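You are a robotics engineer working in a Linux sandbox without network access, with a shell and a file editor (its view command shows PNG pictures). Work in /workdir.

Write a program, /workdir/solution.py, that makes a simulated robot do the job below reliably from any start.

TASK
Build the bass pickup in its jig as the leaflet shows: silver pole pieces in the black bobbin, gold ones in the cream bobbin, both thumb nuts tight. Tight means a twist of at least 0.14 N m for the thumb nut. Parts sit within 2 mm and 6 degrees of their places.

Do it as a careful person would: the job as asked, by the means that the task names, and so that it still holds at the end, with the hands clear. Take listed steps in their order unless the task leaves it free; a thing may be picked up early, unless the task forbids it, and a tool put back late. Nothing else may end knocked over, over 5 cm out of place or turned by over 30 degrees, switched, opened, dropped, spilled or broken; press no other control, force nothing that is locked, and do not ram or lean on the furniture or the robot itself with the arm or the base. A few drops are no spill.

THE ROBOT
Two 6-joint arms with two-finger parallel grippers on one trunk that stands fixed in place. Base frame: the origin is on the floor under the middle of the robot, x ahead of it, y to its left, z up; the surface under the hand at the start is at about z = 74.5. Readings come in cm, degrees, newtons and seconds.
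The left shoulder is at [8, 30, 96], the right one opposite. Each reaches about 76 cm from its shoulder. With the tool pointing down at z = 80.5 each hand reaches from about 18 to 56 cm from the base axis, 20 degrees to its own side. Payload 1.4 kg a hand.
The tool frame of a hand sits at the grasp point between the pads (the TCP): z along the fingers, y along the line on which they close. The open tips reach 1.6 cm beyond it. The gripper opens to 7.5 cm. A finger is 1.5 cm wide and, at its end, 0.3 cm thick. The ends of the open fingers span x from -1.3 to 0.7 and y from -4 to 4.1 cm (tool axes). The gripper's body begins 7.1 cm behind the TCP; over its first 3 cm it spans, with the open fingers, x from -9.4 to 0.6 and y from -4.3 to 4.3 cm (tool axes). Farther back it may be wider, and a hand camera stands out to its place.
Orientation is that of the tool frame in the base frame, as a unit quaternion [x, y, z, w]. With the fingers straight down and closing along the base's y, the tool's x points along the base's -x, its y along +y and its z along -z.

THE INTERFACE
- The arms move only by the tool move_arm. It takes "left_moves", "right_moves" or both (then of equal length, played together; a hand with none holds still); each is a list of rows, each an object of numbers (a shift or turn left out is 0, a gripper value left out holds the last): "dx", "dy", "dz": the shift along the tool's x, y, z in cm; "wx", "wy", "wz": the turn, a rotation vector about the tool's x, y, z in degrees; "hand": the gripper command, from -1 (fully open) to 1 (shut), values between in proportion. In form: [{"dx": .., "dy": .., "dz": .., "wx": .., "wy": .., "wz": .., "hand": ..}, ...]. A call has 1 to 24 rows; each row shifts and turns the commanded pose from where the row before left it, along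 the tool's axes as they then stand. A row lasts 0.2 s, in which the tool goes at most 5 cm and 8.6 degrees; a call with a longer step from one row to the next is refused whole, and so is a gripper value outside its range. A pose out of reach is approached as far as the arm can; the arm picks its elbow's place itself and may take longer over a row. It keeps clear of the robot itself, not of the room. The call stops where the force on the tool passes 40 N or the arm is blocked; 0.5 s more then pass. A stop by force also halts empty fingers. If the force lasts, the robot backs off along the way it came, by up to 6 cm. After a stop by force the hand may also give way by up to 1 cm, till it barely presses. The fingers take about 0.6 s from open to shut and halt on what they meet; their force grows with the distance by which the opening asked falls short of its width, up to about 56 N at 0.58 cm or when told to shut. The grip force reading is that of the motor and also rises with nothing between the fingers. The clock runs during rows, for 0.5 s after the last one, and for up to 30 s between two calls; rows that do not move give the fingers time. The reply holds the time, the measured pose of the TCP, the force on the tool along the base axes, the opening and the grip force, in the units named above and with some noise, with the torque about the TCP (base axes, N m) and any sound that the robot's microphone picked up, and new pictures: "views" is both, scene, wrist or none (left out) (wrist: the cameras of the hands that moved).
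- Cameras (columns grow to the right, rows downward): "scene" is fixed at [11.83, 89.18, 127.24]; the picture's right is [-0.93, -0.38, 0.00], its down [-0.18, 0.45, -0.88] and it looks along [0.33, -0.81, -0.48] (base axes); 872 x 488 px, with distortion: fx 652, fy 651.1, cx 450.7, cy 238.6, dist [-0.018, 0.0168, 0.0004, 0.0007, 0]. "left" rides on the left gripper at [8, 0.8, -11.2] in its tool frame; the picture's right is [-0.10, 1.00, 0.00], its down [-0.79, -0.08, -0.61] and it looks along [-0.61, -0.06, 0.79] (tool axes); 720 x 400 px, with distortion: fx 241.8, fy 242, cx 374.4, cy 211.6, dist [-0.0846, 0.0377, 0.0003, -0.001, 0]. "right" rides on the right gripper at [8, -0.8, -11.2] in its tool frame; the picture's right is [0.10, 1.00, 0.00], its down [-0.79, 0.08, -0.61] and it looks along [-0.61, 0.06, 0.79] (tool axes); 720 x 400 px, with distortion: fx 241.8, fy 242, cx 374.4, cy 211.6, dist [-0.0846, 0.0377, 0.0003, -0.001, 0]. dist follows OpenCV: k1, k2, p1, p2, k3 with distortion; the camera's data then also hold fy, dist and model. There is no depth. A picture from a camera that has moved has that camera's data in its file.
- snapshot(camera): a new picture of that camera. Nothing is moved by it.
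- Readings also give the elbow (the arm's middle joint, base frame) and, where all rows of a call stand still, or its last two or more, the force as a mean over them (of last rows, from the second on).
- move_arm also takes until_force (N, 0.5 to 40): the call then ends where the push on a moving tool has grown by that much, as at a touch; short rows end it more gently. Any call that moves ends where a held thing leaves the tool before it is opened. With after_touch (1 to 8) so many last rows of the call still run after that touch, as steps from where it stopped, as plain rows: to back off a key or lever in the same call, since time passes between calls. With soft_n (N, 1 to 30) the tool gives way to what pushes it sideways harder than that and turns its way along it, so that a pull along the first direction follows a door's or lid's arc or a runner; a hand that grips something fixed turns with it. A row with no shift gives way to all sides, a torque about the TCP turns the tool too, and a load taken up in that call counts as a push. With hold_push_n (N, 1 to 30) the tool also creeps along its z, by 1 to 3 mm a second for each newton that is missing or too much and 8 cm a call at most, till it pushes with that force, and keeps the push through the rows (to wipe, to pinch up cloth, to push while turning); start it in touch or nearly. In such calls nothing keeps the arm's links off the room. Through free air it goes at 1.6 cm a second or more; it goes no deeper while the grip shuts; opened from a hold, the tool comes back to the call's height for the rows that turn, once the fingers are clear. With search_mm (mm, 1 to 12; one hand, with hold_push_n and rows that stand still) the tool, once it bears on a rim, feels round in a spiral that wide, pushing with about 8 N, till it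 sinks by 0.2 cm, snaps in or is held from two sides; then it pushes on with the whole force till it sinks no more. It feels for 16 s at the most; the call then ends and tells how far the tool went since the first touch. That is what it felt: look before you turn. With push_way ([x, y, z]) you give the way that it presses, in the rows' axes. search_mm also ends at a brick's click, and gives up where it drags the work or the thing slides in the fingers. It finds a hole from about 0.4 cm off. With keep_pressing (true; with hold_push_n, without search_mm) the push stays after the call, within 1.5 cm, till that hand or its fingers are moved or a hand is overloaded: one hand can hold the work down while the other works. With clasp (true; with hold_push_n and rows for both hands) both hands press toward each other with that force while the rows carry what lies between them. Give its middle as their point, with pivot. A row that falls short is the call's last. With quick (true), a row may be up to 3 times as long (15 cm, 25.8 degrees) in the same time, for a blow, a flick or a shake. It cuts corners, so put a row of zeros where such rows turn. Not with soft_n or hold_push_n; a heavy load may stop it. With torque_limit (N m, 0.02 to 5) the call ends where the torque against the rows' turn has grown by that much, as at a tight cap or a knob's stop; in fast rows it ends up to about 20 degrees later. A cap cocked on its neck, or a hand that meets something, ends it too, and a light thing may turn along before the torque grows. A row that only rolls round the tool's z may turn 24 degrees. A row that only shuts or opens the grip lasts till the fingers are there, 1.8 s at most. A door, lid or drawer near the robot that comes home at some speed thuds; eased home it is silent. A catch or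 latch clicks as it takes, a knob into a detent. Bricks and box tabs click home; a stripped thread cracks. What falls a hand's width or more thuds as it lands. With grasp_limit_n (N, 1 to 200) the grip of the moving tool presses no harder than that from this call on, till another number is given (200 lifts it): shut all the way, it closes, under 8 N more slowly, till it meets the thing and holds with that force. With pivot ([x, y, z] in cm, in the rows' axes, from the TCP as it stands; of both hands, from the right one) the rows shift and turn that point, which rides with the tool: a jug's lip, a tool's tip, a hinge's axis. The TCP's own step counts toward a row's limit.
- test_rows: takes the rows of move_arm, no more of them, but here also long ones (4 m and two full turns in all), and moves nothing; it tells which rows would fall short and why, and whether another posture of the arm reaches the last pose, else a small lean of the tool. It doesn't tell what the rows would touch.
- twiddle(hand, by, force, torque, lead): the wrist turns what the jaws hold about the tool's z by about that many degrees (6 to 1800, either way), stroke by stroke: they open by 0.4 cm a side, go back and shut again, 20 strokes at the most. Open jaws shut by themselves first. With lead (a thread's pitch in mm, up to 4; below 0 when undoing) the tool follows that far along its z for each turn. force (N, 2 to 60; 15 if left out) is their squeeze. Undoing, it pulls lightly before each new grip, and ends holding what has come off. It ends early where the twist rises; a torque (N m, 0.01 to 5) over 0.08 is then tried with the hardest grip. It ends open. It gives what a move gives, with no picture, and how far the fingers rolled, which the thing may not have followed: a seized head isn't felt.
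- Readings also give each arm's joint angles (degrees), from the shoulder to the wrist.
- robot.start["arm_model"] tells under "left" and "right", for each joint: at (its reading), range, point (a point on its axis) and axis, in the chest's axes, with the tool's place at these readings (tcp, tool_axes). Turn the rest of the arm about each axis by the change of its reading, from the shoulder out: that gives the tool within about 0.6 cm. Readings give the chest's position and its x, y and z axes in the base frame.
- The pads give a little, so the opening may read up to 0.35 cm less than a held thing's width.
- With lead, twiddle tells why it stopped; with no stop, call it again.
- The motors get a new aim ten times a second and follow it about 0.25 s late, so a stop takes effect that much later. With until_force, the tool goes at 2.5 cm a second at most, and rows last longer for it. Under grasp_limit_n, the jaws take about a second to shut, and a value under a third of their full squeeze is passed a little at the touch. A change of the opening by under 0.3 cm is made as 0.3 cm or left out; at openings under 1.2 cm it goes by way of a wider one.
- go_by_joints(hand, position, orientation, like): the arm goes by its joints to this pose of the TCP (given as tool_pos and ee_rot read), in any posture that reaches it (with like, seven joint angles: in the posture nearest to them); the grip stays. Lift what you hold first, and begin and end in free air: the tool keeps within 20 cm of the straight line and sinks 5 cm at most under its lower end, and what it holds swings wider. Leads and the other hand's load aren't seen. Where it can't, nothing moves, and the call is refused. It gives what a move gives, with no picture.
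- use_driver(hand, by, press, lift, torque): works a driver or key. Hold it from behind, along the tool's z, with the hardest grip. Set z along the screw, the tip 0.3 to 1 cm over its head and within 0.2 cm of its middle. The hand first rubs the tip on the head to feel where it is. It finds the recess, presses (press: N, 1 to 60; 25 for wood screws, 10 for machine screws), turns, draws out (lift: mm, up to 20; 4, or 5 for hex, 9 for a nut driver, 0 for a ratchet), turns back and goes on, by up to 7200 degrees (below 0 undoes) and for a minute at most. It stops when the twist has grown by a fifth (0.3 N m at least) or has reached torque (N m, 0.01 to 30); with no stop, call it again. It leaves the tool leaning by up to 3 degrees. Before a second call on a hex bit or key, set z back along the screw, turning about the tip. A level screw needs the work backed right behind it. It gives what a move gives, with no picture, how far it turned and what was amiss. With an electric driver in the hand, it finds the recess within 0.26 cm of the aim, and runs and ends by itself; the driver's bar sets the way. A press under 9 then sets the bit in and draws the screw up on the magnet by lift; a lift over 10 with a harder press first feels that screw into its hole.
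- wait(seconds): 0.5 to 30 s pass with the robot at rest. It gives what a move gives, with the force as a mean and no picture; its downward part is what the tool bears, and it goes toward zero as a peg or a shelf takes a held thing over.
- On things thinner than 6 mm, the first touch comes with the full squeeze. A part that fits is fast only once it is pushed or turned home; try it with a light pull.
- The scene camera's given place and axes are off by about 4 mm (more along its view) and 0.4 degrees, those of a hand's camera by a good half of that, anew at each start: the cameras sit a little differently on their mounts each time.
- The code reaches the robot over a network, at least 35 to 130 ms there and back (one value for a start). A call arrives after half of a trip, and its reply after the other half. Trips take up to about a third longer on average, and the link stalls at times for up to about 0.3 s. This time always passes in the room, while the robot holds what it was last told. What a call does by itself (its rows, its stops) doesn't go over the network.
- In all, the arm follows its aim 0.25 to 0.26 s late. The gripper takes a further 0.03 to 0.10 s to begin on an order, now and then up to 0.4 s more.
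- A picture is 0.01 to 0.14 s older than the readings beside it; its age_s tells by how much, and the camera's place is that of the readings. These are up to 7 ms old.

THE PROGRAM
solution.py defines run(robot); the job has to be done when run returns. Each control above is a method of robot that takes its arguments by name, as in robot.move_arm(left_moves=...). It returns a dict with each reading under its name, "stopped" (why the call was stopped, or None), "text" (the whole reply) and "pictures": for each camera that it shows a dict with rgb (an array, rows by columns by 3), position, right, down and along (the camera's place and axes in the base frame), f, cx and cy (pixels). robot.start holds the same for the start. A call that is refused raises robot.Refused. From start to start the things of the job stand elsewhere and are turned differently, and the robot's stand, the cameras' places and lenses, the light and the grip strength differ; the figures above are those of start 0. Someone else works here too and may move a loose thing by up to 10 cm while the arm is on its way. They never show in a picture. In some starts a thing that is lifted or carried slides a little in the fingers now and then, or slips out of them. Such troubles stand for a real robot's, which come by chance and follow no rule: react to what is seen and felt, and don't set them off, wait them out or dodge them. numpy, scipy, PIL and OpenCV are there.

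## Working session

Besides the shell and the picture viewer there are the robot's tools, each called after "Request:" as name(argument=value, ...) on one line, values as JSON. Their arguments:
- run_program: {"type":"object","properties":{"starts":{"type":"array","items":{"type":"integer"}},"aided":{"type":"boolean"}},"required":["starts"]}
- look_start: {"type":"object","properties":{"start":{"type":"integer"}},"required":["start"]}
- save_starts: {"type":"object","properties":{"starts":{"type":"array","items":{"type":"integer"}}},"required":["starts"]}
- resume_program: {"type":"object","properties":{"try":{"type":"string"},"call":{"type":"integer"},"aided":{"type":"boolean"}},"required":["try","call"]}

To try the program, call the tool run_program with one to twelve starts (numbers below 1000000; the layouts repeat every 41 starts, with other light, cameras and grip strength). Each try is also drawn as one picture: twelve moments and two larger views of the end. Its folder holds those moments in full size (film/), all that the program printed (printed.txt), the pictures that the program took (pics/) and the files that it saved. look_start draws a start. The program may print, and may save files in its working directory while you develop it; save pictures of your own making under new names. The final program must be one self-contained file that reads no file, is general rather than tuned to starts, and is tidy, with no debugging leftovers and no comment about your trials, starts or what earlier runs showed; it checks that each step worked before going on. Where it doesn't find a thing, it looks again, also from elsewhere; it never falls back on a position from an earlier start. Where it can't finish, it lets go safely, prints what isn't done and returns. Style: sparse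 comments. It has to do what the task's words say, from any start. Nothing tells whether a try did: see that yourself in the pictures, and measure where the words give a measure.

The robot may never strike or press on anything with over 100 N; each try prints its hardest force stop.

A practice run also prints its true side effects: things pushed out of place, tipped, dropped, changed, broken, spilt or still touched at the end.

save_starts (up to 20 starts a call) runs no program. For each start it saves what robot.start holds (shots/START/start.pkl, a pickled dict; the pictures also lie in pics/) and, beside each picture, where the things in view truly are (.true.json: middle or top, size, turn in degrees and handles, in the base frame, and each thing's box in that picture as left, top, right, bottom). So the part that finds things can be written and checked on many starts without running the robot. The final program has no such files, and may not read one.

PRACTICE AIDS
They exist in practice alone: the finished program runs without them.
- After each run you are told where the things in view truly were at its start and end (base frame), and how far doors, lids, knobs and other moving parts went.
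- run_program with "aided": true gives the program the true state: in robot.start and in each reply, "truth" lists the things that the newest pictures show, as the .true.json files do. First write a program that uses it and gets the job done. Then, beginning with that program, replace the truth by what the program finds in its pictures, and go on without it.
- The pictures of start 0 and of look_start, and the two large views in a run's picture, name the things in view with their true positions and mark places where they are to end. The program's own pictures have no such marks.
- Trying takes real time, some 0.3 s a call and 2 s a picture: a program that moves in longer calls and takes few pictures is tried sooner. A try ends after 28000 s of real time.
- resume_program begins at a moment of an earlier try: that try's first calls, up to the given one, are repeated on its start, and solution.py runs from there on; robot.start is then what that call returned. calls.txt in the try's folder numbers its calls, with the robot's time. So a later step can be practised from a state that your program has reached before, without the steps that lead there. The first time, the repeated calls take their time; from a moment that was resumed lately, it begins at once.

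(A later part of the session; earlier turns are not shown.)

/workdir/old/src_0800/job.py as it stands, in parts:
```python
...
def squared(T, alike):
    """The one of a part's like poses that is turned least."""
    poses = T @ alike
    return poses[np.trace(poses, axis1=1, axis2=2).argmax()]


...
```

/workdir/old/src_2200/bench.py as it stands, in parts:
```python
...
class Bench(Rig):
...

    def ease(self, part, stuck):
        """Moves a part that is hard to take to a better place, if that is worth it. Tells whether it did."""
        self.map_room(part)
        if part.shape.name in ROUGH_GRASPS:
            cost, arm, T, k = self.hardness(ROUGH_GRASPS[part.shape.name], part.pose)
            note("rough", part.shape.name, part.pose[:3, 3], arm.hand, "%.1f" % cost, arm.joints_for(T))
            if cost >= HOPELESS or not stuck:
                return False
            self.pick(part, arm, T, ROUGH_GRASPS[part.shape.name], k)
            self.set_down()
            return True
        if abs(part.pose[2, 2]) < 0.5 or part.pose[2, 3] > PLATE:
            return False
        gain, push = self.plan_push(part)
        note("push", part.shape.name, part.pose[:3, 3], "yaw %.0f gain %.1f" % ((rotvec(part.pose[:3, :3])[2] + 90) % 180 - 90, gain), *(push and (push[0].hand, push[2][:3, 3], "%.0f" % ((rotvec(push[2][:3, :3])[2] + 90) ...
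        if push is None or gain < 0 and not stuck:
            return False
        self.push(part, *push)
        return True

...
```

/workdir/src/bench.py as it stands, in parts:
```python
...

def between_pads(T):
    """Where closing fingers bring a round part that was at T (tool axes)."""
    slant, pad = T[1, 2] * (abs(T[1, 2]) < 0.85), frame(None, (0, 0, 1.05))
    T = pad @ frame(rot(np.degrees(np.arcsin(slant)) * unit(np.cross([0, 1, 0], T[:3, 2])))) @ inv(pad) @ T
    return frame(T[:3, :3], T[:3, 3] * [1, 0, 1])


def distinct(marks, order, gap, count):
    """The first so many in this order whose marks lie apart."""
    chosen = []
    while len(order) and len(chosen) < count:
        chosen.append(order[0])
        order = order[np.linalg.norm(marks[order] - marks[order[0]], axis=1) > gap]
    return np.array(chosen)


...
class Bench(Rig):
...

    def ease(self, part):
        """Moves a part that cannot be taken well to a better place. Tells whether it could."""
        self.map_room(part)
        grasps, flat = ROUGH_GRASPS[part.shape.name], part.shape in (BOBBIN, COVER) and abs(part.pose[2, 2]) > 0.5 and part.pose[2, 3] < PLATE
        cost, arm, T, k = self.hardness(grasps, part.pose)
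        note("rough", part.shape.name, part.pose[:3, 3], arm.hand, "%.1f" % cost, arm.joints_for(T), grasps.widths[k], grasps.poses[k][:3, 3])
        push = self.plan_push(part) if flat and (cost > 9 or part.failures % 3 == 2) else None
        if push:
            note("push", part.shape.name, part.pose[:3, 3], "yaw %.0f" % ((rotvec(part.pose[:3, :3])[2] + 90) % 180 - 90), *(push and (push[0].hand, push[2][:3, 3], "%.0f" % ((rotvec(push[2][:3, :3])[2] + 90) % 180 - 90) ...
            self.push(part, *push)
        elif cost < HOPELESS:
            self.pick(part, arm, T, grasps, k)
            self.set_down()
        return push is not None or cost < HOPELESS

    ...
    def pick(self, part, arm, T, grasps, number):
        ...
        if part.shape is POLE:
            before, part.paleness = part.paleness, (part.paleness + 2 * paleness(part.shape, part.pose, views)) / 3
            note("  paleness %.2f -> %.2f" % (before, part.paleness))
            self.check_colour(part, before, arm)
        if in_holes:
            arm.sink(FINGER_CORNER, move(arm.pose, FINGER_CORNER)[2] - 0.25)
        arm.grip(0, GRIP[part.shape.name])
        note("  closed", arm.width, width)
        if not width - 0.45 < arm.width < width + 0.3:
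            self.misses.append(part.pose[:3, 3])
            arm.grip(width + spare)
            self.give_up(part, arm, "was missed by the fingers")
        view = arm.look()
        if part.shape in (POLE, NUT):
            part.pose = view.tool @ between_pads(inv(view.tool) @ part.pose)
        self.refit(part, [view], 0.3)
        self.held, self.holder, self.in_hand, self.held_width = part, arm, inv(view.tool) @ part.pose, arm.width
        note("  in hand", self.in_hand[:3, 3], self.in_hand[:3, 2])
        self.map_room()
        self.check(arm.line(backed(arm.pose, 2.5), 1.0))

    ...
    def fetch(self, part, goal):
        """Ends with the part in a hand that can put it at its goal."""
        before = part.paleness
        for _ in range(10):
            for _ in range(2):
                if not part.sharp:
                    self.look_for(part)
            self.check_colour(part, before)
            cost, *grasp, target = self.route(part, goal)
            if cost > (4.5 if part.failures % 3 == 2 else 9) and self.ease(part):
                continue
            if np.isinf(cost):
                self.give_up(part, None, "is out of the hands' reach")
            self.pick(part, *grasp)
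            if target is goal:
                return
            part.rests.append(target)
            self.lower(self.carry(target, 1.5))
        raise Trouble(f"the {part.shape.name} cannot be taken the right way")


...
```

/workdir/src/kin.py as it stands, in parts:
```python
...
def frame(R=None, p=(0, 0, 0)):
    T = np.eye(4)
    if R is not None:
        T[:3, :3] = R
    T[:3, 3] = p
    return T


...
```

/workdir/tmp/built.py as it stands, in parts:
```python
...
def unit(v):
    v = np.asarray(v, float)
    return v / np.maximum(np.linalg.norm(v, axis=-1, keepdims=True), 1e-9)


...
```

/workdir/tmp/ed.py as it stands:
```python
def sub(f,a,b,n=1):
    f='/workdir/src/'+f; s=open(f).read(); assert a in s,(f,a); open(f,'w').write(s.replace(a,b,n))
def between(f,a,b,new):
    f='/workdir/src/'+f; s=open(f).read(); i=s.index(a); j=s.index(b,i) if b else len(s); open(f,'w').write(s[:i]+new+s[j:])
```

```bash
cd /workdir; for s in 168 183 188 191 197 228; do ./lg 069_start$s "^rough|closed|Trying|<<<|Error|in hand" 130; done; cat pk; ./lg 069_start170 "." 150 | sed -n 16,40p
```

```text
== 069_start168
rough bobbin [15.38  9.65 -0.24] left 14.0 [  0.7   90.33  20.    76.97 -51.48  85.02] 2.2 [0.   0.95 3.81]
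rough bobbin [15.65 27.52 -0.22] left 14.0 [ 15.29  90.18  20.    79.25 -51.06  82.27] 2.2 [0.   0.95 3.81]
  closed 4.59 4.7
  in hand [0.86 0.03 1.51] [-0.81 -0.   -0.59]
Trying again: stopped in row 3 (left hand): the held thing left the tool; the commanded pose is now the measured one
rough bobbin [14.38 36.51 -0.25] left 14.0 [ 23.05  90.24  20.    85.   -50.44  74.77] 2.2 [0.   0.95 3.81]
rough bobbin [11.05 35.61 -0.23] left 4.0 [ 7.02 63.72 65.91  8.77 14.49 41.94] 1.0 [1.25 3.45 1.6 ]
  closed 0.48 1.0
Trying again: the bobbin was missed by the fingers
rough bobbin [11.55 35.38 -0.25] left 4.1 [ 6.98 64.42 64.58  8.76 13.55 42.38] 1.0 [1.25 3.45 1.6 ]
  closed 2.11 2.2
  in hand [ 0.13 -0.01  1.5 ] [-0.26  0.   -0.97]
  closed 4.59 4.7
  in hand [ 0.8  -0.04  1.68] [-0.77 -0.   -0.64]
<<< cream bobbin True call 244 t 434 cpu 105 01:48
== 069_start183
rough bobbin [14.27 15.62  0.34] left 14.0 [ -2.29  91.46  20.    87.   -52.58  92.95] 2.2 [0.   0.95 3.81]
  closed 4.58 4.7
  in hand [1.04 0.02 1.78] [-0.76  0.   -0.65]
Trying again: stopped in row 8 (left hand): the held thing left the tool; the commanded pose is now the measured one
  closed 4.59 4.7
  in hand [ 0.82 -0.01  1.82] [-0.69  0.   -0.72]
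  closed 4.59 4.7
  in hand [0.58 0.02 1.9 ] [-0.56  0.   -0.83]
<<< cream bobbin True call 177 t 304 cpu 71 01:45
== 069_start188
  closed 2.11 2.2
  in hand [-2.04 -0.03  3.5 ] [-0.71 -0.   -0.71]
  closed 4.59 4.7
  in hand [ 0.88 -0.05  1.61] [-0.75 -0.01 -0.66]
<<< cream bobbin True call 110 t 183 cpu 54 01:43
== 069_start191
rough bobbin [11.2  -0.88  0.69] right 4.5 [ 24.99  63.95  62.92   9.58  -3.05 -36.61] 1.0 [ 1.25 -3.45  1.6 ]
  closed 0.48 1.0
Trying again: the bobbin was missed by the fingers
rough bobbin [11.3  -0.43  0.65] left 4.9 [-25.93  67.28  56.8   11.39   2.99  22.71] 0.9 [1.04 3.52 1.68]
  closed 0.5 0.9
  in hand [-0.93 -0.67  3.75] [-0.68 -0.26 -0.68]
  closed 4.6 4.7
  in hand [ 0.79 -0.01  1.61] [-0.75  0.   -0.66]
<<< cream bobbin True call 138 t 230 cpu 58 01:43
== 069_start197
rough bobbin [14.71 13.32  0.25] left 14.0 [ -0.53  92.34  20.    87.   -49.35  84.13] 2.2 [0.   0.95 3.81]
rough bobbin [15.29 22.37 -0.22] left 14.0 [  6.73  90.42  20.    87.   -49.61  68.41] 2.2 [0.   0.95 3.81]
rough bobbin [15.08 25.73 -0.23] left 14.0 [  9.81  90.54  20.    87.   -49.65  68.31] 2.2 [0.   0.95 3.81]
Trying again: the bobbin cannot be reached
  closed 4.6 4.7
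  in hand [ 0.83 -0.    1.65] [-0.81 -0.   -0.59]
<<< cream bobbin True call 172 t 323 cpu 92 01:47
== 069_start228
rough bobbin [15.52  3.54 -0.26] left 14.0 [ -4.05  89.92  20.    73.72 -51.74  91.74] 2.2 [0.   0.95 3.81]
rough bobbin [16.18 17.75 -0.2 ] left 14.0 [  6.82  90.29  20.    87.   -48.37  65.57] 2.2 [0.   0.95 3.81]
rough bobbin [16.19 21.52 -0.21] left 14.0 [  9.91  90.37  20.    87.   -46.81  61.52] 2.2 [0.   0.95 3.81]
rough bobbin [15.18 28.55 -0.22] left 9.2 [ -2.22  81.38  30.61  20.83   4.14 -12.51] 1.4 [0.74 4.07 1.61]
rough bobbin [15.47 35.32 -0.24] left 14.0 [ 20.96  90.6   20.    87.   -45.32  55.25] 2.2 [0.   0.95 3.81]
  closed 4.58 4.7
  in hand [ 1.11 -0.03  1.53] [-0.83 -0.   -0.56]
<<< cream bobbin True call 186 t 373 cpu 113 01:48
#!/bin/bash
# pk run_start pattern before [maxlines]
grep -v "    aim" /workdir/runs/$1/log.txt | grep -m1 -B$3 -E "$2" | grep -vE "  off|paleness|  lower" | sed 's/  */ /g; s/\[ /[/g; s/ \]/]/g' | sed -E 's/held [a-z]* shares (\[[^]]*\]) \[[^]]*\]/held \1/; s/T \[[^ ]* [^ ]* [^ ]* /T [/; s/(#[0-9]+) \[.*/\1/' | cut -c1-150 | head -${4:-40}
stud [ 0.07 -6.08  2.95] 0.433935592236684 [(array([0. , 0. , 2.8]), -90.0)]
stud [-0.02  6.1   2.95] 0.5080912735352044 [(array([0. , 0. , 2.8]), -90.0)]
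found bobbin [11.7   3.62  0.68] [0.03 0.02 1.  ] 0.71 TRUE[ 0.   -0.02 -0.08] t0 y18 #56
route bobbin [11.7   3.62  0.68] left cost inf direct inf start inf to [0.91 0.52 4.06] [ 0.17 -0.05  0.98] G [ 41.  41. -83.] [0.   0.95 3.81]
rough bobbin [11.7   3.62  0.68] left 6.0 [-17.2   67.8   58.22   2.67 -25.52 -55.4 ] 1.1 [ 1.36 -3.52  1.43]
  short [ 0.55  0.08 -1.06  0.45 -0.23 -0.32] [-18.59  61.92  64.75   2.33 -24.7  -54.49]
  refit bobbin share 0.68 [ 0.11 -0.1   0.    0.02 -0.05 -0.  ] [155] TRUE[-0.01  0.03 -0.07] t0 y18 #62
  off [ 0.03 -0.3  -0.06  1.17  0.45 -1.64] [-18.56  61.86  64.69   2.3  -24.62 -54.4 ]
  refit bobbin share 0.63 [-0.01 -0.07  0.06  0.04 -0.03 -0.  ] [106] TRUE[-0.05  0.06 -0.07] t0 y18 #64
  off [ 0.04 -0.45  0.21  0.4   0.37  0.04] [-17.92  65.87  60.87   2.38 -25.2  -54.9 ]
  refit bobbin share 0.65 [ 0.02 -0.14 -0.08 -0.02 -0.02  0.  ] [103] TRUE[-0.03  0.08 -0.07] t0 y18 #66
  off [-0.   -0.29  0.15  0.17  0.28  0.04] [-17.77  66.22  60.42   2.41 -25.19 -55.2 ]
  refit bobbin share 0.63 [ 0.1  -0.07  0.17  0.    0.03  0.  ] [62] TRUE[-0.03  0.05 -0.07] t0 y18 #68
  off [ 0.15 -0.08  0.13  0.06  0.2   0.12] [-17.7   66.24  60.53   1.71 -25.1  -55.1 ]
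  refit bobbin share 0.61 [ 0.02 -0.01 -0.03 -0.01 -0.01 -0.  ] [52] TRUE[-0.02  0.06 -0.07] t0 y18 #70
  off [-0.09 -0.21  0.19  0.36  0.08 -0.02] [-17.48  67.2   60.1    1.6  -25.2  -55.5 ]
  refit bobbin share 0.59 [ 0.02 -0.04 -0.13  0.    0.01 -0.01] [52] TRUE[-0.02  0.05 -0.06] t0 y18 #72
  off [-0.03 -0.09 -0.01  0.16  0.14  0.08] [-17.5   67.89  59.21   1.71 -25.1  -55.4 ]
  closed 0.48 1.1
Trying again: the bobbin was missed by the fingers
stud [ 0.01 -6.07  2.95] 0.47002614391843106 [(array([0. , 0. , 2.8]), -90.0)]
stud [0.   6.1  2.95] 0.5316500764965375 [(array([0. , 0. , 2.8]), -90.0)]
found bobbin [12.33  3.61  0.64] [0.04 0.   1.  ] 0.46 TRUE[-0.03 -0.01 -0.04] t0 y18 #89
route bobbin [12.33  3.61  0.64] left cost inf direct inf start inf to [0.9  0.52 4.06] [ 0.17 -0.05  0.98] G [ 41.  41. -83.] [0.   0.95 3.81]
rough bobbin [12.33  3.61  0.64] left 6.3 [-17.44  69.66  54.49   4.97 -24.14 -54.75] 1.1 [ 1.36 -3.52  1.43]
```

```bash
cd /workdir; for s in 189 193; do ./lg 069_start$s "^rough|^push|closed|Trying|<<<|Error|in hand" 130 | head -24; done; cat src/room.py; cat src/kin.py | sed -n 1,80p
```

```text
== 069_start189
rough bobbin [8.25 9.88 0.66] left 9.3 [-18.47  74.09  44.29  17.15  18.8   69.13] 1.3 [1.57 1.48 1.5 ]
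push bobbin [8.25 9.88 0.66] yaw -43 left [8.44 9.08 0.61] -59 [-0.   -0.83 -0.56] [ 8.07 14.88] [ 0. -3.] 0.0
rough bobbin [8.58 9.53 0.67] left 9.3 [-18.19  72.64  49.74   8.98  16.78  61.73] 1.3 [1.55 1.55 1.47]
push bobbin [8.58 9.53 0.67] yaw -51 left [ 7.86 13.48  0.62] -35 [-0.    0.69 -0.72] [6.96 5.42] [3.42 9.4 ] 0.0
rough bobbin [ 8.78 10.02  0.67] left 8.0 [-19.78  70.06  54.94   7.23  19.53  64.75] 1.3 [1.55 3.45 1.47]
  closed 0.48 1.3
Trying again: the bobbin was missed by the fingers
rough bobbin [9.51 9.45 0.67] left 10.5 [-17.3   77.49  36.5   22.26   9.03  64.44] 1.3 [1.58 3.32 1.53]
push bobbin [9.51 9.45 0.67] yaw -49 left [9.52 8.03 0.62] -74 [-0.   -0.83 -0.56] [10.22 14.54] [-0.69 -3.94] 0.0
rough bobbin [10.01  8.74  0.67] left 7.9 [-19.26  74.28  46.02   9.77  14.87  50.1 ] 1.1 [1.36 3.52 1.43]
  closed 0.48 1.1
Trying again: the bobbin was missed by the fingers
rough bobbin [10.57  8.19  0.67] left 9.5 [-18.95  73.2   51.14   2.21  13.28  54.45] 1.3 [1.52 3.52 1.43]
push bobbin [10.57  8.19  0.67] yaw -62 left [10.31  6.82  0.63] -86 [-0.   -0.87 -0.5 ] [12.16 12.94] [-1.37 -3.76] 0.0
rough bobbin [10.96  7.16  0.66] left 9.2 [-18.55  76.62  42.75   6.53   8.02  36.07] 1.0 [1.2  3.59 1.49]
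push bobbin [10.96  7.16  0.66] yaw -79 left [12.42  9.18  0.64] 45 [-0.    0.74 -0.67] [6.48 4.31] [2.05 5.64] 0.0
rough bobbin [11.76  9.39  0.69] left 14.0 [-17.89  90.61  20.    87.     4.77  -8.31] 2.2 [0.   0.95 3.81]
push bobbin [11.76  9.39  0.69] yaw 62 left [10.17 12.32  0.61] 49 [-0.    0.69 -0.72] [6.94 8.57] [1.74 9.85] 0.0
rough bobbin [12.36 10.09  0.67] left 10.5 [-14.9   76.72  43.83   4.73 -10.82 -50.67] 1.3 [ 1.52 -3.52  1.43]
push bobbin [12.36 10.09  0.67] yaw 33 left [11.85  8.79  0.63] 51 [-0.   -0.87 -0.5 ] [11.61 15.26] [-0.69 -3.94] 0.0
rough bobbin [12.84  8.25  0.68] left 14.0 [ -9.42  91.92  20.    20.32 -27.37 116.  ] 2.2 [0.   0.95 3.81]
push bobbin [12.84  8.25  0.68] yaw 47 left [11.7  11.32  0.63] 39 [-0.    0.69 -0.72] [7.95 8.5 ] [2.74 7.52] 0.0
rough bobbin [13.25  8.65  0.66] left 14.0 [-25.17  90.06  20.    87.    31.6  -31.49] 2.2 [0.   0.95 3.81]
== 069_start193
rough bobbin [14.29 17.8   0.44] left 14.0 [  0.33  90.74  20.    87.   -53.67  76.24] 2.2 [0.   0.95 3.81]
Trying again: the bobbin is out of the hands' reach
rough bobbin [14.67 17.71  0.32] left 14.0 [  1.16  92.21  20.    37.4  -60.36  78.88] 2.2 [0.   0.95 3.81]
push bobbin [14.67 17.71  0.32] yaw -6 left [14.86 21.69 -0.33] -3 [-0.43  0.75 -0.5 ] [13.54 20.52] [0.37 3.94] 1.0
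rough bobbin [15.28 18.25 -0.22] left 14.0 [  0.72  89.06  20.25  72.67 -54.1   86.51] 2.2 [0.   0.95 3.81]
push bobbin [15.28 18.25 -0.22] yaw -1 left [15.35 16.85 -0.31] 0 [-0.   -0.83 -0.56] [13.49 23.91] [ 0. -2.] 0.0
rough bobbin [15.44 17.28 -0.22] left 14.0 [ -0.04  88.96  20.22  69.7  -54.09  89.94] 2.2 [0.   0.95 3.81]
push bobbin [15.44 17.28 -0.22] yaw 1 left [15.61 19.25 -0.31] -3 [-0.45  0.78 -0.44] [14.29 20.25] [0.32 1.98] 1.0
rough bobbin [15.55 19.01 -0.22] left 14.0 [  1.27  89.03  20.24  76.   -53.85  81.98] 2.2 [0.   0.95 3.81]
push bobbin [15.55 19.01 -0.22] yaw -3 left [16.05 22.97 -0.3 ] -7 [-0.45  0.78 -0.44] [14.58 21.98] [0.67 3.95] 1.0
rough bobbin [15.95 22.53 -0.21] left 14.0 [  3.77  89.17  20.29  85.82 -52.49  70.09] 2.2 [0.   0.95 3.81]
push bobbin [15.95 22.53 -0.21] yaw -8 left [16.62 26.47 -0.29] -7 [-0.45  0.78 -0.44] [14.7  21.71] [0.67 3.95] 1.0
rough bobbin [16.37 24.35 -0.22] left 14.0 [  5.17  89.17  20.3   87.   -52.15  68.52] 2.2 [0.   0.95 3.81]
push bobbin [16.37 24.35 -0.22] yaw -8 left [15.24 22.81 -0.29] 1 [-0.45  0.78 -0.44] [15.36 25.4 ] [-1.32 -1.52] 1.0
rough bobbin [15.69 22.58 -0.21] left 14.0 [  3.86  89.25  20.24  85.35 -52.78  70.96] 2.2 [0.   0.95 3.81]
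push bobbin [15.69 22.58 -0.21] yaw -8 left [15.75 21.2  -0.28] -10 [-0.   -0.83 -0.56] [14.54 28.09] [ 0.35 -1.97] 0.0
rough bobbin [15.75 22.04 -0.21] left 14.0 [  3.44  89.19  20.29  85.46 -52.81  70.74] 2.2 [0.   0.95 3.81]
push bobbin [15.75 22.04 -0.21] yaw -8 left [15.15 20.49 -0.28] 6 [-0.45  0.78 -0.44] [15.01 24.97] [-1.32 -1.53] 1.0
rough bobbin [15.24 20.75 -0.22] left 14.0 [  2.64  89.19  20.22  79.38 -53.95  78.12] 2.2 [0.   0.95 3.81]
push bobbin [15.24 20.75 -0.22] yaw -4 left [15.56 22.72 -0.28] -6 [-0.45  0.78 -0.44] [14.19 21.82] [0.32 1.97] 1.0
rough bobbin [15.52 21.93 -0.22] left 14.0 [  3.47  89.19  20.15  81.3  -53.39  76.4 ] 2.2 [0.   0.95 3.81]
push bobbin [15.52 21.93 -0.22] yaw -4 left [15.56 25.93 -0.31] -3 [-0.45  0.78 -0.44] [14.48 22.8 ] [-0.03  4.01] 1.0
Trying again: the bobbin cannot be taken the right way
from shapes import *


def raised(T, dz):
    return frame(None, (0, 0, dz)) @ T


# Sections of a finger: z, back edge, thickness.
FINGER_SECTIONS = [(1.6, -0.6, 0.3), (1.2, -0.9, 0.34), (0.8, -1.25, 0.4), (0.4, -1.6, 0.46), (0.0, -1.9, 0.52), (-0.6, -2.4, 0.62),
                   (-1.3, -3.05, 0.75), (-2.3, -3.9, 1.1), (-3.3, -5.0, 1.5), (-4.2, -6.2, 1.85), (-5.5, -9.4, 2.4)]
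SECTIONS, FINGER_CORNER = np.array(FINGER_SECTIONS).T, np.array([0.65, 0, 1.6])
FINGER_POINTS = np.array([(x, y, z) for z, back, thick in FINGER_SECTIONS for x in np.linspace(0.65, back, 4)
                          for y in (0.0, 0.3 + (thick - 0.3) * (1 - 0.6 * (0.65 - x) / (0.65 - back)))])
TIP_POINTS = np.r_[[(x, s * np.interp(-z, -SECTIONS[0], SECTIONS[2]), z) for z in 1.6 - np.linspace(0, 1.6, 22) ** 2 for s in (1, -1)
                    for x in (0.65, np.interp(-z, -SECTIONS[0], SECTIONS[1]))],
                   lattice(np.linspace(-0.6, 0.65, 12), (-0.3, 0.3), [1.6]), lattice((-0.6, 0.65), np.linspace(-0.3, 0.3, 7), [1.6])]
BODY_POINTS = np.concatenate([lattice(np.linspace(-9.4, 0.7, 6), np.linspace(-4.3, 4.3, 6), [-7.0, -10.0]),
                              lattice([-14.0, -9.0, -4.4, -1.4], [-3.0, 0.0, 3.0], [-14.0, -17.0, -20.0]),
                              lattice([7.4, 9.6], [-1.9, 0.0, 1.9], [-10.2, -13.2]), lattice([2.0, 3.5, 5.0, 6.5], [0.0], [-11.0])])


def finger_points(*widths):
    return np.concatenate([(FINGER_POINTS + [0, w / 2, 0]) * [1, s, 1] for w in set(widths) for s in (1, -1)])


POSTS = [((-1.0, y - 7, 70.0), (13.0, y + 7, 104.0)) for y in (30, -30)]


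def support(x, y):
    """The height of the table, the board and its fittings."""
    z = np.full(np.shape(x), TABLE, np.float32)
    for lo, hi in [BOARD] + RACKS + [JIG, JIG_RIM]:
        z[(x > lo[0]) & (x < hi[0]) & (y > lo[1]) & (y < hi[1])] = hi[2]
    return z


class Room:
    """Height maps of all that the hands must keep clear of, grown sideways by each of MARGINS."""

    CELL, CORNER, MARGINS = 0.125, np.array([-60.0, -75.0]), (0.14, 0.4, 1.0)

    def __init__(self, board):
        x, y = np.meshgrid(*(np.arange(c, -c, self.CELL) for c in self.CORNER), indexing="ij")
        bx, by = move(board, np.stack([x, y, 0 * x], -1)).transpose(2, 0, 1)[:2]
        leaflet = np.clip(2.0 * (x - 17.6) + TABLE, TABLE, 27.0) * (np.abs(y) < 33)
        shirt = np.clip(3.0 * (14.0 - np.hypot(x - 1.0, y - 53.0)) + TABLE, TABLE, 9.0)
        beam = np.where((bx < BEAM[1][0]) & (np.abs(by) < BEAM[1][1]), BEAM[1][2] - FELT_HEIGHT, TABLE)
        posts = np.where((np.hypot(bx - 6, np.abs(by) - 30) < 6.5) | (np.hypot(bx + 4, by) < 6), 50.0, TABLE)
        piano = np.where((y < -58) & (x > -6), 30.0, TABLE)
        self.fixed = np.float32(np.max([support(x, y), np.where(leaflet > 0, leaflet, TABLE), shirt, beam, posts, piano], 0))
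        self.update([])

    def update(self, things):
        z = self.fixed.copy()
        for shape, T in things:
            for solid in shape.solids:
                P = move(T, solid.points)
                cells = np.int32(np.round((P[:, 1::-1] - self.CORNER[::-1]) / self.CELL))
                lo = np.maximum(cells.min(0), 0)
                patch = z[lo[1]:cells[:, 1].max() + 1, lo[0]:cells[:, 0].max() + 1]
                if patch.size:
                    mask = cv2.fillConvexPoly(np.zeros(patch.shape, np.uint8), cv2.convexHull(cells - lo), 1) > 0
                    patch[mask] = np.maximum(patch[mask], P[:, 2].max())
        sizes = [2 * round(m / self.CELL) + 1 for m in self.MARGINS]
        self.maps = [cv2.dilate(z, cv2.getStructuringElement(cv2.MORPH_ELLIPSE, (n, n))) for n in sizes]

    def gaps(self, T, P, levels):
        """For poses T, the least height of the points P over the maps of these levels."""
        W = P @ np.swapaxes(T[..., :3, :3], -1, -2) + T[..., None, :3, 3]
        cell = np.clip(np.rint((W[..., :2] - self.CORNER) / self.CELL).astype(int), 0, np.array(self.fixed.shape) - 1)
        return [(W[..., 2] - self.maps[k][cell[..., 0], cell[..., 1]]).min(-1) for k in levels]

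    def crowding(self, T, width, spare, least=0.04):
        """What it costs that hands at poses T, shut on this width or opened by spare, are near something; inf if they touch."""
        tight, = self.gaps(T, finger_points(width, width + spare), [0])
        easy, = self.gaps(T, finger_points(width + 2 * spare), [1])
        body, = self.gaps(T, BODY_POINTS, [2])
        return np.where((tight > least) & (body > 0.6 + 2 * least), 1.0 * (easy < 0) + np.maximum(0.2 - tight, 0) * 3 + np.maximum(2 - body, 0), np.inf)

    def clearance(self, T, width, load=None):
        return self.gaps(T, np.concatenate([finger_points(width), BODY_POINTS] + ([] if load is None else [load])), [2])[0]
import math

import cv2
import numpy as np
from scipy.spatial.transform import Rotation

note = print  # dev
SIDE = {"left": 1.0, "right": -1.0}
UPPER, FORE, FORE_BEND = 26.4, math.hypot(24.5, 6.0), math.degrees(math.atan2(6.0, 24.5))
DOWN = np.diag([-1.0, 1.0, -1.0])
JOINT_LOW, JOINT_HIGH = np.array([-100, -80, 21, -86, -80, -115]), np.array([100, 114, 168, 86, 80, 115])
JOINT_AXES, LONGEST = (2, 1, 1, 1, 0, 2), 51.4


def rot(v):
    return cv2.Rodrigues(np.radians(np.asarray(v, float)))[0]


def rotvec(R):
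    return np.degrees(Rotation.from_matrix(R).as_rotvec())


def frame(R=None, p=(0, 0, 0)):
    T = np.eye(4)
    if R is not None:
        T[:3, :3] = R
    T[:3, 3] = p
    return T


def inv(T):
    return frame(T[:3, :3].T, -T[:3, :3].T @ T[:3, 3])


def tool(yaw=0.0, lean=0.0, side=0.0):
    """Tool axes: fingers down, leaned forward about y, sideways about x, then turned about the vertical."""
    return rot([0, 0, yaw]) @ rot([side, 0, 0]) @ rot([0, -lean, 0]) @ DOWN


def joints(hand, T):
    """Joint angles (yaw, shoulder, elbow, pitch, wag, roll) and the stretch of the arm."""
    R, p = T[..., :3, :3], T[..., :3, 3]
    z = R[..., 2]
    w = p - 4.4 * R[..., 0] - 16.63 * z - [6.0, 30.0 * SIDE[hand], 96.0]
    a = np.arctan2(w[..., 1], w[..., 0])
    out = np.stack([np.cos(a), np.sin(a), 0 * a], -1)
    lat = np.stack([-np.sin(a), np.cos(a), 0 * a], -1)
    pitch = np.arctan2((z * out).sum(-1), -z[..., 2])
    wag = np.arcsin(np.clip((z * lat).sum(-1), -1, 1))
    r = np.hypot(w[..., 0], w[..., 1]) - 2.0 - 7.4 * np.sin(pitch)
    h = w[..., 2] + 7.4 * np.cos(pitch)
    d = np.hypot(r, h)
    dc = np.clip(d, 2.0, LONGEST + 0.17)
    bend = np.degrees(np.arccos((dc ** 2 - UPPER ** 2 - FORE ** 2) / (2 * UPPER * FORE)))
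    shoulder = np.degrees(np.arctan2(r, h) - np.arccos((dc ** 2 + UPPER ** 2 - FORE ** 2) / (2 * UPPER * dc)))
    elbow = bend + FORE_BEND
    wrist = 180.0 - shoulder - elbow - np.degrees(pitch)
    fwd = out * np.cos(pitch)[..., None] + np.sin(pitch)[..., None] * [0, 0, 1.0]
    roll = np.arctan2(-(R[..., 1] * fwd).sum(-1), -(R[..., 0] * fwd).sum(-1))
    return np.stack([np.degrees(a), shoulder, elbow, wrist, np.degrees(wag), np.degrees(roll)], -1), d


def hinge(axis, angle, at):
    """Poses that stand at a place and are turned by angles about one axis."""
    T, i, j = np.zeros(np.shape(angle) + (4, 4)), (axis + 1) % 3, (axis + 2) % 3
    T[..., axis, axis] = T[..., 3, 3] = 1
    T[..., i, i] = T[..., j, j] = np.cos(np.radians(angle))
    T[..., j, i] = np.sin(np.radians(angle))
    T[..., i, j], T[..., :3, 3] = -T[..., j, i], at
    return T


def forward(hand, q, links=False):
    """The tool's pose at joint angles q."""
    angles, T, chain = np.subtract(q, [0, 0, 90, 90, 0, 0]), np.eye(4), []
    for k, at in enumerate([(6.0, 30.0 * SIDE[hand], 96.0), (2, 0, 0), (0, 0, 26.4), (24.5, 0, 6), (0, 0, -7.4), (0, 0, 0)]):
        T = T @ hinge(JOINT_AXES[k], angles[..., k], at)
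        chain.append(T)
    T = T @ frame(DOWN, (-4.4, 0, -16.63))
    return (T, chain) if links else T
```

```bash
cd /workdir; grep -A9 "closed 0.5 0.9" runs/069_start191/log.txt | cut -c1-170; cat tmp/tr.py; ls runs/069_start191 | head -5; sed -n 1,3p runs/069_start191/calls.txt
```

```text
  closed 0.5 0.9
  refit bobbin share 0.00 [0. 0. 0. 0. 0. 0.] [29] TRUE[ 0.06 -0.05  0.25] t13 y83 #98
  in hand [-0.93 -0.67  3.75] [-0.68 -0.26 -0.68]
  short [-0.07 -0.36 -0.01 -0.79 -0.01  0.14] [-25.35  64.72  57.69  13.69   2.71  21.3 ]
  short [ 0.05 -0.88  0.15 -0.65 -0.02  0.  ] [-25.47  63.89  56.32  17.52   2.81  21.4 ]
found bobbin [-22.     0.6   -0.23] [ 0.01 -0.    1.  ] 0.69 TRUE[ 0.   -0.1  -0.07] t0 y-25 #113
route bobbin [-22.     0.6   -0.23] left cost 2.7 direct 2.7 start 1.6 to [0.88 0.49 4.06] [ 0.17 -0.05  0.98] G [  0. -49.   0.] [-0.72  0.    1.79]
  refit bobbin share 0.49 [ 0.19 -0.08 -0.11 -0.12  0.04 -0.03] [234] TRUE[ 0.12 -0.13 -0.04] t0 y-25 #115
  off [ 0.24  0.06 -0.5  -0.31  0.09 -2.22] [-54.26  22.52 136.7  -21.5   22.11  18.2 ]
  refit bobbin share 0.41 [ 0.12 -0.23  0.72  0.03 -0.01 -0.02] [194] TRUE[ 0.09 -0.12 -0.02] t0 y-25 #117
import sys,glob; sys.path.insert(0,'/workdir/src')
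from xp import *
run='/workdir/runs/'+sys.argv[1]; B=pickle.load(open(run+'/s00.state','rb'))[2]; a,b=int(sys.argv[2]),int(sys.argv[3]); names=sys.argv[4].split(',')
for k in range(a,b+1):
    f=run+'/v%04d.view'%k
    if not os.path.exists(f): continue
    v=pickle.load(open(f,'rb'))[0]; tip=move(v.tool,(0,0,1.3)); out=[]
    for n in names:
        c=[(move(inv(B),t['centre']),t['tilt'],t['yaw']) for t in v.truth if n in t['name']]
        if c: out.append(min(c,key=lambda c:np.linalg.norm(c[0]-tip)))
    print(k,'tip',tip,*out)
calls.txt
film
film.png
log.txt
pics
1 1.8 s go_by_joints
2 2.7 s go_by_joints
3 6.2 s move_arm
```

```bash
cd /workdir/tmp; cat > e1.py <<'E'
from ed import *
f='../src/bench.py'
between(f,'def between_pads(T):','def distinct(','''def squared(T, pivot):
    """A part that was at T (tool axes), once closing fingers have turned its axis into the plane of their pads."""
    slant, pivot = T[1, 2] * (abs(T[1, 2]) < 0.85), frame(None, pivot)
    return pivot @ frame(rot(np.degrees(np.arcsin(slant)) * unit(np.cross([0, 1, 0], T[:3, 2])))) @ inv(pivot) @ T


''')
sub(f,'''        if not width - 0.45 < arm.width < width + 0.3:''','''        by_wall = in_holes and width < 2.5
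        if not (0.25 if by_wall else width - 0.45) < arm.width < width + 0.3:''')
sub(f,'''        if part.shape in (POLE, NUT):
            part.pose = view.tool @ between_pads(inv(view.tool) @ part.pose)
''','''        if part.shape in (POLE, NUT):
            T = squared(inv(view.tool) @ part.pose, (0, 0, 1.05))
            part.pose = view.tool @ frame(T[:3, :3], T[:3, 3] * [1, 0, 1])
        elif by_wall:
            part.pose = view.tool @ squared(inv(view.tool) @ part.pose, FINGER_CORNER)
''')
E
cat ed.py; python e1.py; grep -n "between_pads\|def distinct\|def unit" -A2 ../src/*.py | head -20
```

```text
def sub(f,a,b,n=1):
    f='/workdir/src/'+f; s=open(f).read(); assert a in s,(f,a); open(f,'w').write(s.replace(a,b,n))
def between(f,a,b,new):
    f='/workdir/src/'+f; s=open(f).read(); i=s.index(a); j=s.index(b,i) if b else len(s); open(f,'w').write(s[:i]+new+s[j:])
../src/bench.py:26:def distinct(marks, order, gap, count):
../src/bench.py-27-    """The first so many in this order whose marks lie apart."""
../src/bench.py-28-    chosen = []
--
../src/edges.py:4:def unit(v):
../src/edges.py-5-    v = np.asarray(v, float)
../src/edges.py-6-    return v / np.maximum(np.linalg.norm(v, axis=-1, keepdims=True), 1e-9)
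```

```bash
cd /workdir/tmp; cat > e1.py <<'E'
from ed import *
f='bench.py'
sub(f,'''    def ease(self, part):''','''    def ease(self, part, stuck):''')
sub(f,'''(cost > 9 or part.failures % 3 == 2) else None''','''(cost > 11.5 or stuck) else None''')
sub(f,'''        for _ in range(10):
            for _ in range(2):
                if not part.sharp:''','''        for count in range(10):
            for _ in range(2):
                if not part.sharp:''')
sub(f,'''            if cost > (4.5 if part.failures % 3 == 2 else 9) and self.ease(part):''','''            stuck = count == 0 and part.failures % 3 == 2
            if cost > (4.5 if stuck else 9) and self.ease(part, stuck):''')
E
python e1.py; cd ..; ./go 'import job; job.ATTEMPTS=4; play(begin(robot),1)'
```

```text
(no output)
```

Request:
run_program(starts=[170,182,189,202], aided=true)

```text
start 170: the program ran to its end; ended at 197 s after 113 calls; force stops 0; side effects: none; picture: runs/070_start170/film.png
truly, at the start (base frame, cm): wound bobbin middle [43.8, 5.2, 75.7], turned 175.0 degrees; pole piece middle [47.0, 27.2, 76.5], turned 167.0 degrees; pole piece middle [45.2, -9.8, 75.6], turned -80.0 degrees; pole piece middle [42.5, 34.3, 75.6], turned -60.0 degrees; pole piece middle [41.4, 12.7, 75.6], turned 146.0 degrees; wound bobbin middle [71.2, 3.6, 76.0], turned -72.0 degrees; pole piece middle [49.5, -8.7, 76.5], turned 141.0 degrees; pole piece middle [48.6, -25.2, 76.5], turned -89.0 degrees; pole piece middle [45.1, -31.5, 75.6], turned -53.0 degrees; pole piece middle [47.3, 16.4, 76.5], turned -179.0 degrees; bass pickup cover middle [70.0, -20.5, 76.4], turned -3.0 degrees; thumb nut middle [56.8, -18.9, 76.5], turned 32.0 degrees; thumb nut middle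 [50.0, -35.5, 75.6], turned -127.0 degrees; pickup baseplate middle [59.5, 0.0, 78.2], turned -90.0 degrees; pickup kit board middle [59.5, 0.0, 76.1], turned -90.0 degrees
truly, at the end (base frame, cm): wound bobbin middle [43.8, 5.2, 75.7], turned 175.0 degrees; pole piece middle [47.0, 27.2, 76.5], turned 167.0 degrees; pole piece middle [45.2, -9.8, 75.6], turned -80.0 degrees; pole piece middle [41.4, 12.7, 75.6], turned 146.0 degrees; wound bobbin middle [60.8, -0.1, 78.3], turned 90.0 degrees; pole piece middle [49.5, -8.7, 76.5], turned 141.0 degrees; pole piece middle [48.6, -25.2, 76.5], turned -89.0 degrees; pole piece middle [45.1, -31.5, 75.6], turned -53.0 degrees; pole piece middle [47.3, 16.4, 76.5], turned -179.0 degrees; bass pickup cover middle [70.0, -20.5, 76.4], turned -3.0 degrees; thumb nut middle [56.8, -18.6, 76.4], turned 80.0 degrees; thumb nut middle [50.0, -35.5, 75.6], turned -127.0 degrees; pickup baseplate middle [59.5, -0.1, 78.2], turned -90.0 degrees; pickup kit board middle [59.5, 0.0, 76.1], turned -90.0 degrees; pickup leaflet middle [88.2, -5.4, 87.8], turned -90.0 degrees
truly, parts that move: piano eighth octave c key slides from 0 (shut) to 10 (open) mm: -0 at the start, -0 to -0 on the way, -0 at the end
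fitted 1 failures 0 calls 113

start 182: the program ran to its end; ended at 229 s after 137 calls; force stops 0; side effects: none; picture: runs/070_start182/film.png
truly, at the start (base frame, cm): wound bobbin middle [44.6, 11.6, 75.8], turned -117.0 degrees; pole piece middle [53.4, 3.7, 76.5], turned 39.0 degrees; pole piece middle [48.9, -31.8, 76.5], turned 109.0 degrees; pole piece middle [48.6, 31.1, 75.6], turned -79.0 degrees; pole piece middle [47.4, 22.2, 76.5], turned 71.0 degrees; wound bobbin middle [69.2, 5.9, 76.0], turned -158.0 degrees; pole piece middle [48.5, -22.7, 76.5], turned -37.0 degrees; pole piece middle [46.5, -12.7, 76.5], turned -117.0 degrees; pole piece middle [37.6, -15.9, 75.6], turned -122.0 degrees; pole piece middle [60.8, 8.3, 76.5], turned 5.0 degrees; bass pickup cover middle [64.4, -20.6, 76.4], turned 0.0 degrees; thumb nut middle [49.8, -38.2, 75.6], turned 36.0 degrees; thumb nut middle [57.0, -33.6, 76.5], turned 10.0 degrees; pickup baseplate middle [59.5, -5.0, 78.2], turned -90.0 degrees; pickup kit board middle [59.5, -5.0, 76.1], turned -90.0 degrees
truly, at the end (base frame, cm): wound bobbin middle [44.6, 11.6, 75.8], turned -117.0 degrees; pole piece middle [53.4, 3.7, 76.5], turned 39.0 degrees; pole piece middle [48.6, 31.1, 75.6], turned -79.0 degrees; pole piece middle [47.4, 22.2, 76.5], turned 71.0 degrees; wound bobbin middle [60.7, -5.0, 78.3], turned 90.0 degrees; pole piece middle [46.5, -12.7, 76.5], turned -117.0 degrees; pole piece middle [60.8, 8.3, 76.5], turned 5.0 degrees; bass pickup cover middle [64.4, -20.6, 76.4], turned 0.0 degrees; thumb nut middle [49.8, -38.2, 75.6], turned 36.0 degrees; pickup baseplate middle [59.5, -5.0, 78.2], turned -90.0 degrees; pickup kit board middle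 [59.5, -5.0, 76.1], turned -90.0 degrees; pickup leaflet middle [87.4, -0.1, 87.8], turned -90.0 degrees; yellow band t-shirt middle [61.2, 45.8, 78.0], its own corners (two of the hem, then the upper outer ends) [[65.4, 48.4, 74.6], [61.5, 44.7, 74.6], [49.9, 48.5, 74.6], [58.2, 49.4, 74.6]], the middle of its top edge [58.0, 47.9, 80.3], 16% lying open
truly, parts that move: piano eighth octave c key slides from 0 (shut) to 10 (open) mm: -0 at the start, -0 to -0 on the way, -0 at the end
fitted 1 failures 0 calls 137

start 189: the program ran to its end; ended at 764 s after 561 calls; force stops 0; side effects: none; picture: runs/070_start189/film.png
truly, at the start (base frame, cm): wound bobbin middle [51.5, 35.0, 75.1], turned 38.0 degrees; pole piece middle [53.1, 20.7, 76.5], turned 93.0 degrees; pole piece middle [49.8, -7.1, 75.0], turned -87.0 degrees; pole piece middle [50.1, 20.8, 75.6], turned -61.0 degrees; pole piece middle [43.9, 24.8, 75.6], turned -94.0 degrees; wound bobbin middle [72.7, 9.8, 76.0], turned 47.0 degrees; pole piece middle [52.2, -31.8, 75.6], turned 51.0 degrees; pole piece middle [50.1, -20.7, 75.6], turned 165.0 degrees; pole piece middle [49.8, -10.9, 75.0], turned -88.0 degrees; pole piece middle [51.7, 6.4, 76.5], turned -154.0 degrees; bass pickup cover middle [70.4, -16.2, 76.4], turned 93.0 degrees; thumb nut middle [64.4, -22.8, 76.5], turned 98.0 degrees; thumb nut middle [64.0, -27.4, 76.5], turned -128.0 degrees; pickup baseplate middle [64.5, 0.0, 78.2], turned -90.0 degrees; pickup kit board middle [64.5, 0.0, 76.1], turned -90.0 degrees
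truly, at the end (base frame, cm): wound bobbin middle [51.5, 35.0, 75.1], turned 38.0 degrees; pole piece middle [53.2, 20.7, 76.5], turned 93.0 degrees; pole piece middle [49.8, -7.1, 75.0], turned -87.0 degrees; pole piece middle [50.1, 20.8, 75.6], turned -61.0 degrees; pole piece middle [43.9, 24.8, 75.6], turned -94.0 degrees; wound bobbin middle [65.8, 0.0, 78.3], turned -90.0 degrees; pole piece middle [52.2, -31.8, 75.6], turned 51.0 degrees; pole piece middle [50.1, -20.7, 75.6], turned 165.0 degrees; pole piece middle [49.8, -10.9, 75.0], turned -88.0 degrees; pole piece middle [51.8, 6.4, 76.5], turned -154.0 degrees; bass pickup cover middle [70.4, -16.2, 76.4], turned 93.0 degrees; thumb nut middle [64.2, -22.8, 76.5], turned 179.0 degrees; thumb nut middle [63.9, -27.3, 76.5], turned 150.0 degrees; pickup baseplate middle [64.6, -0.1, 78.2], turned -90.0 degrees; pickup kit board middle [64.5, 0.0, 76.1], turned -90.0 degrees; pickup leaflet middle [91.8, 5.6, 87.8], turned -95.0 degrees
truly, parts that move: piano eighth octave c key slides from 0 (shut) to 10 (open) mm: -0 at the start, -0 to -0 on the way, -0 at the end
fitted 1 failures 3 calls 561

start 202: the program ran to its end; ended at 186 s after 106 calls; force stops 0; side effects: none; picture: runs/070_start202/film.png
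truly, at the start (base frame, cm): wound bobbin middle [40.8, 8.2, 76.0], turned 34.0 degrees; pole piece middle [51.6, 7.1, 76.5], turned -32.0 degrees; pole piece middle [42.5, -15.8, 76.5], turned -173.0 degrees; pole piece middle [43.6, 16.4, 76.5], turned 72.0 degrees; pole piece middle [49.1, -0.4, 76.5], turned -120.0 degrees; wound bobbin middle [67.2, -2.1, 76.0], turned 83.0 degrees; pole piece middle [44.7, -13.1, 76.5], turned 6.0 degrees; pole piece middle [42.0, -31.8, 76.5], turned -139.0 degrees; pole piece middle [46.9, -11.3, 76.5], turned -3.0 degrees; pole piece middle [51.5, 4.2, 76.5], turned 26.0 degrees; bass pickup cover middle [62.0, -25.0, 76.4], turned -95.0 degrees; thumb nut middle [50.0, -14.8, 76.4], turned -19.0 degrees; thumb nut middle [53.5, -19.6, 76.4], turned -59.0 degrees; pickup baseplate middle [54.5, -5.0, 78.2], turned -90.0 degrees; pickup kit board middle [54.5, -5.0, 76.1], turned -90.0 degrees
truly, at the end (base frame, cm): wound bobbin middle [40.8, 8.2, 76.0], turned 34.0 degrees; pole piece middle [51.6, 7.1, 76.5], turned -32.0 degrees; pole piece middle [42.5, -15.8, 76.5], turned -173.0 degrees; pole piece middle [43.6, 16.4, 76.5], turned 72.0 degrees; pole piece middle [49.1, -0.4, 76.5], turned -120.0 degrees; wound bobbin middle [55.8, -5.1, 78.3], turned -90.0 degrees; pole piece middle [44.7, -13.1, 76.5], turned 6.0 degrees; pole piece middle [42.0, -31.8, 76.5], turned -139.0 degrees; pole piece middle [46.9, -11.3, 76.5], turned -3.0 degrees; pole piece middle [51.5, 4.2, 76.5], turned 26.0 degrees; bass pickup cover middle [62.0, -25.0, 76.4], turned -95.0 degrees; thumb nut middle [50.1, -14.8, 76.4], turned -19.0 degrees; thumb nut middle [53.5, -19.6, 76.4], turned -59.0 degrees; pickup baseplate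 middle [54.5, -5.0, 78.2], turned -90.0 degrees; pickup kit board middle [54.5, -5.0, 76.1], turned -90.0 degrees; pickup leaflet middle [82.5, -9.0, 87.8], turned -91.0 degrees
truly, parts that move: piano eighth octave c key slides from 0 (shut) to 10 (open) mm: -0 at the start, -0 to -0 on the way, -0 at the end; piano seventh octave b key slides from 0 (shut) to 10 (open) mm: -0 at the start, -0 to -0 on the way, -0 at the end; piano seventh octave a key slides from 0 (shut) to 10 (open) mm: -0 at the start, -0 to -0 on the way, -0 at the end
fitted 1 failures 0 calls 106
```

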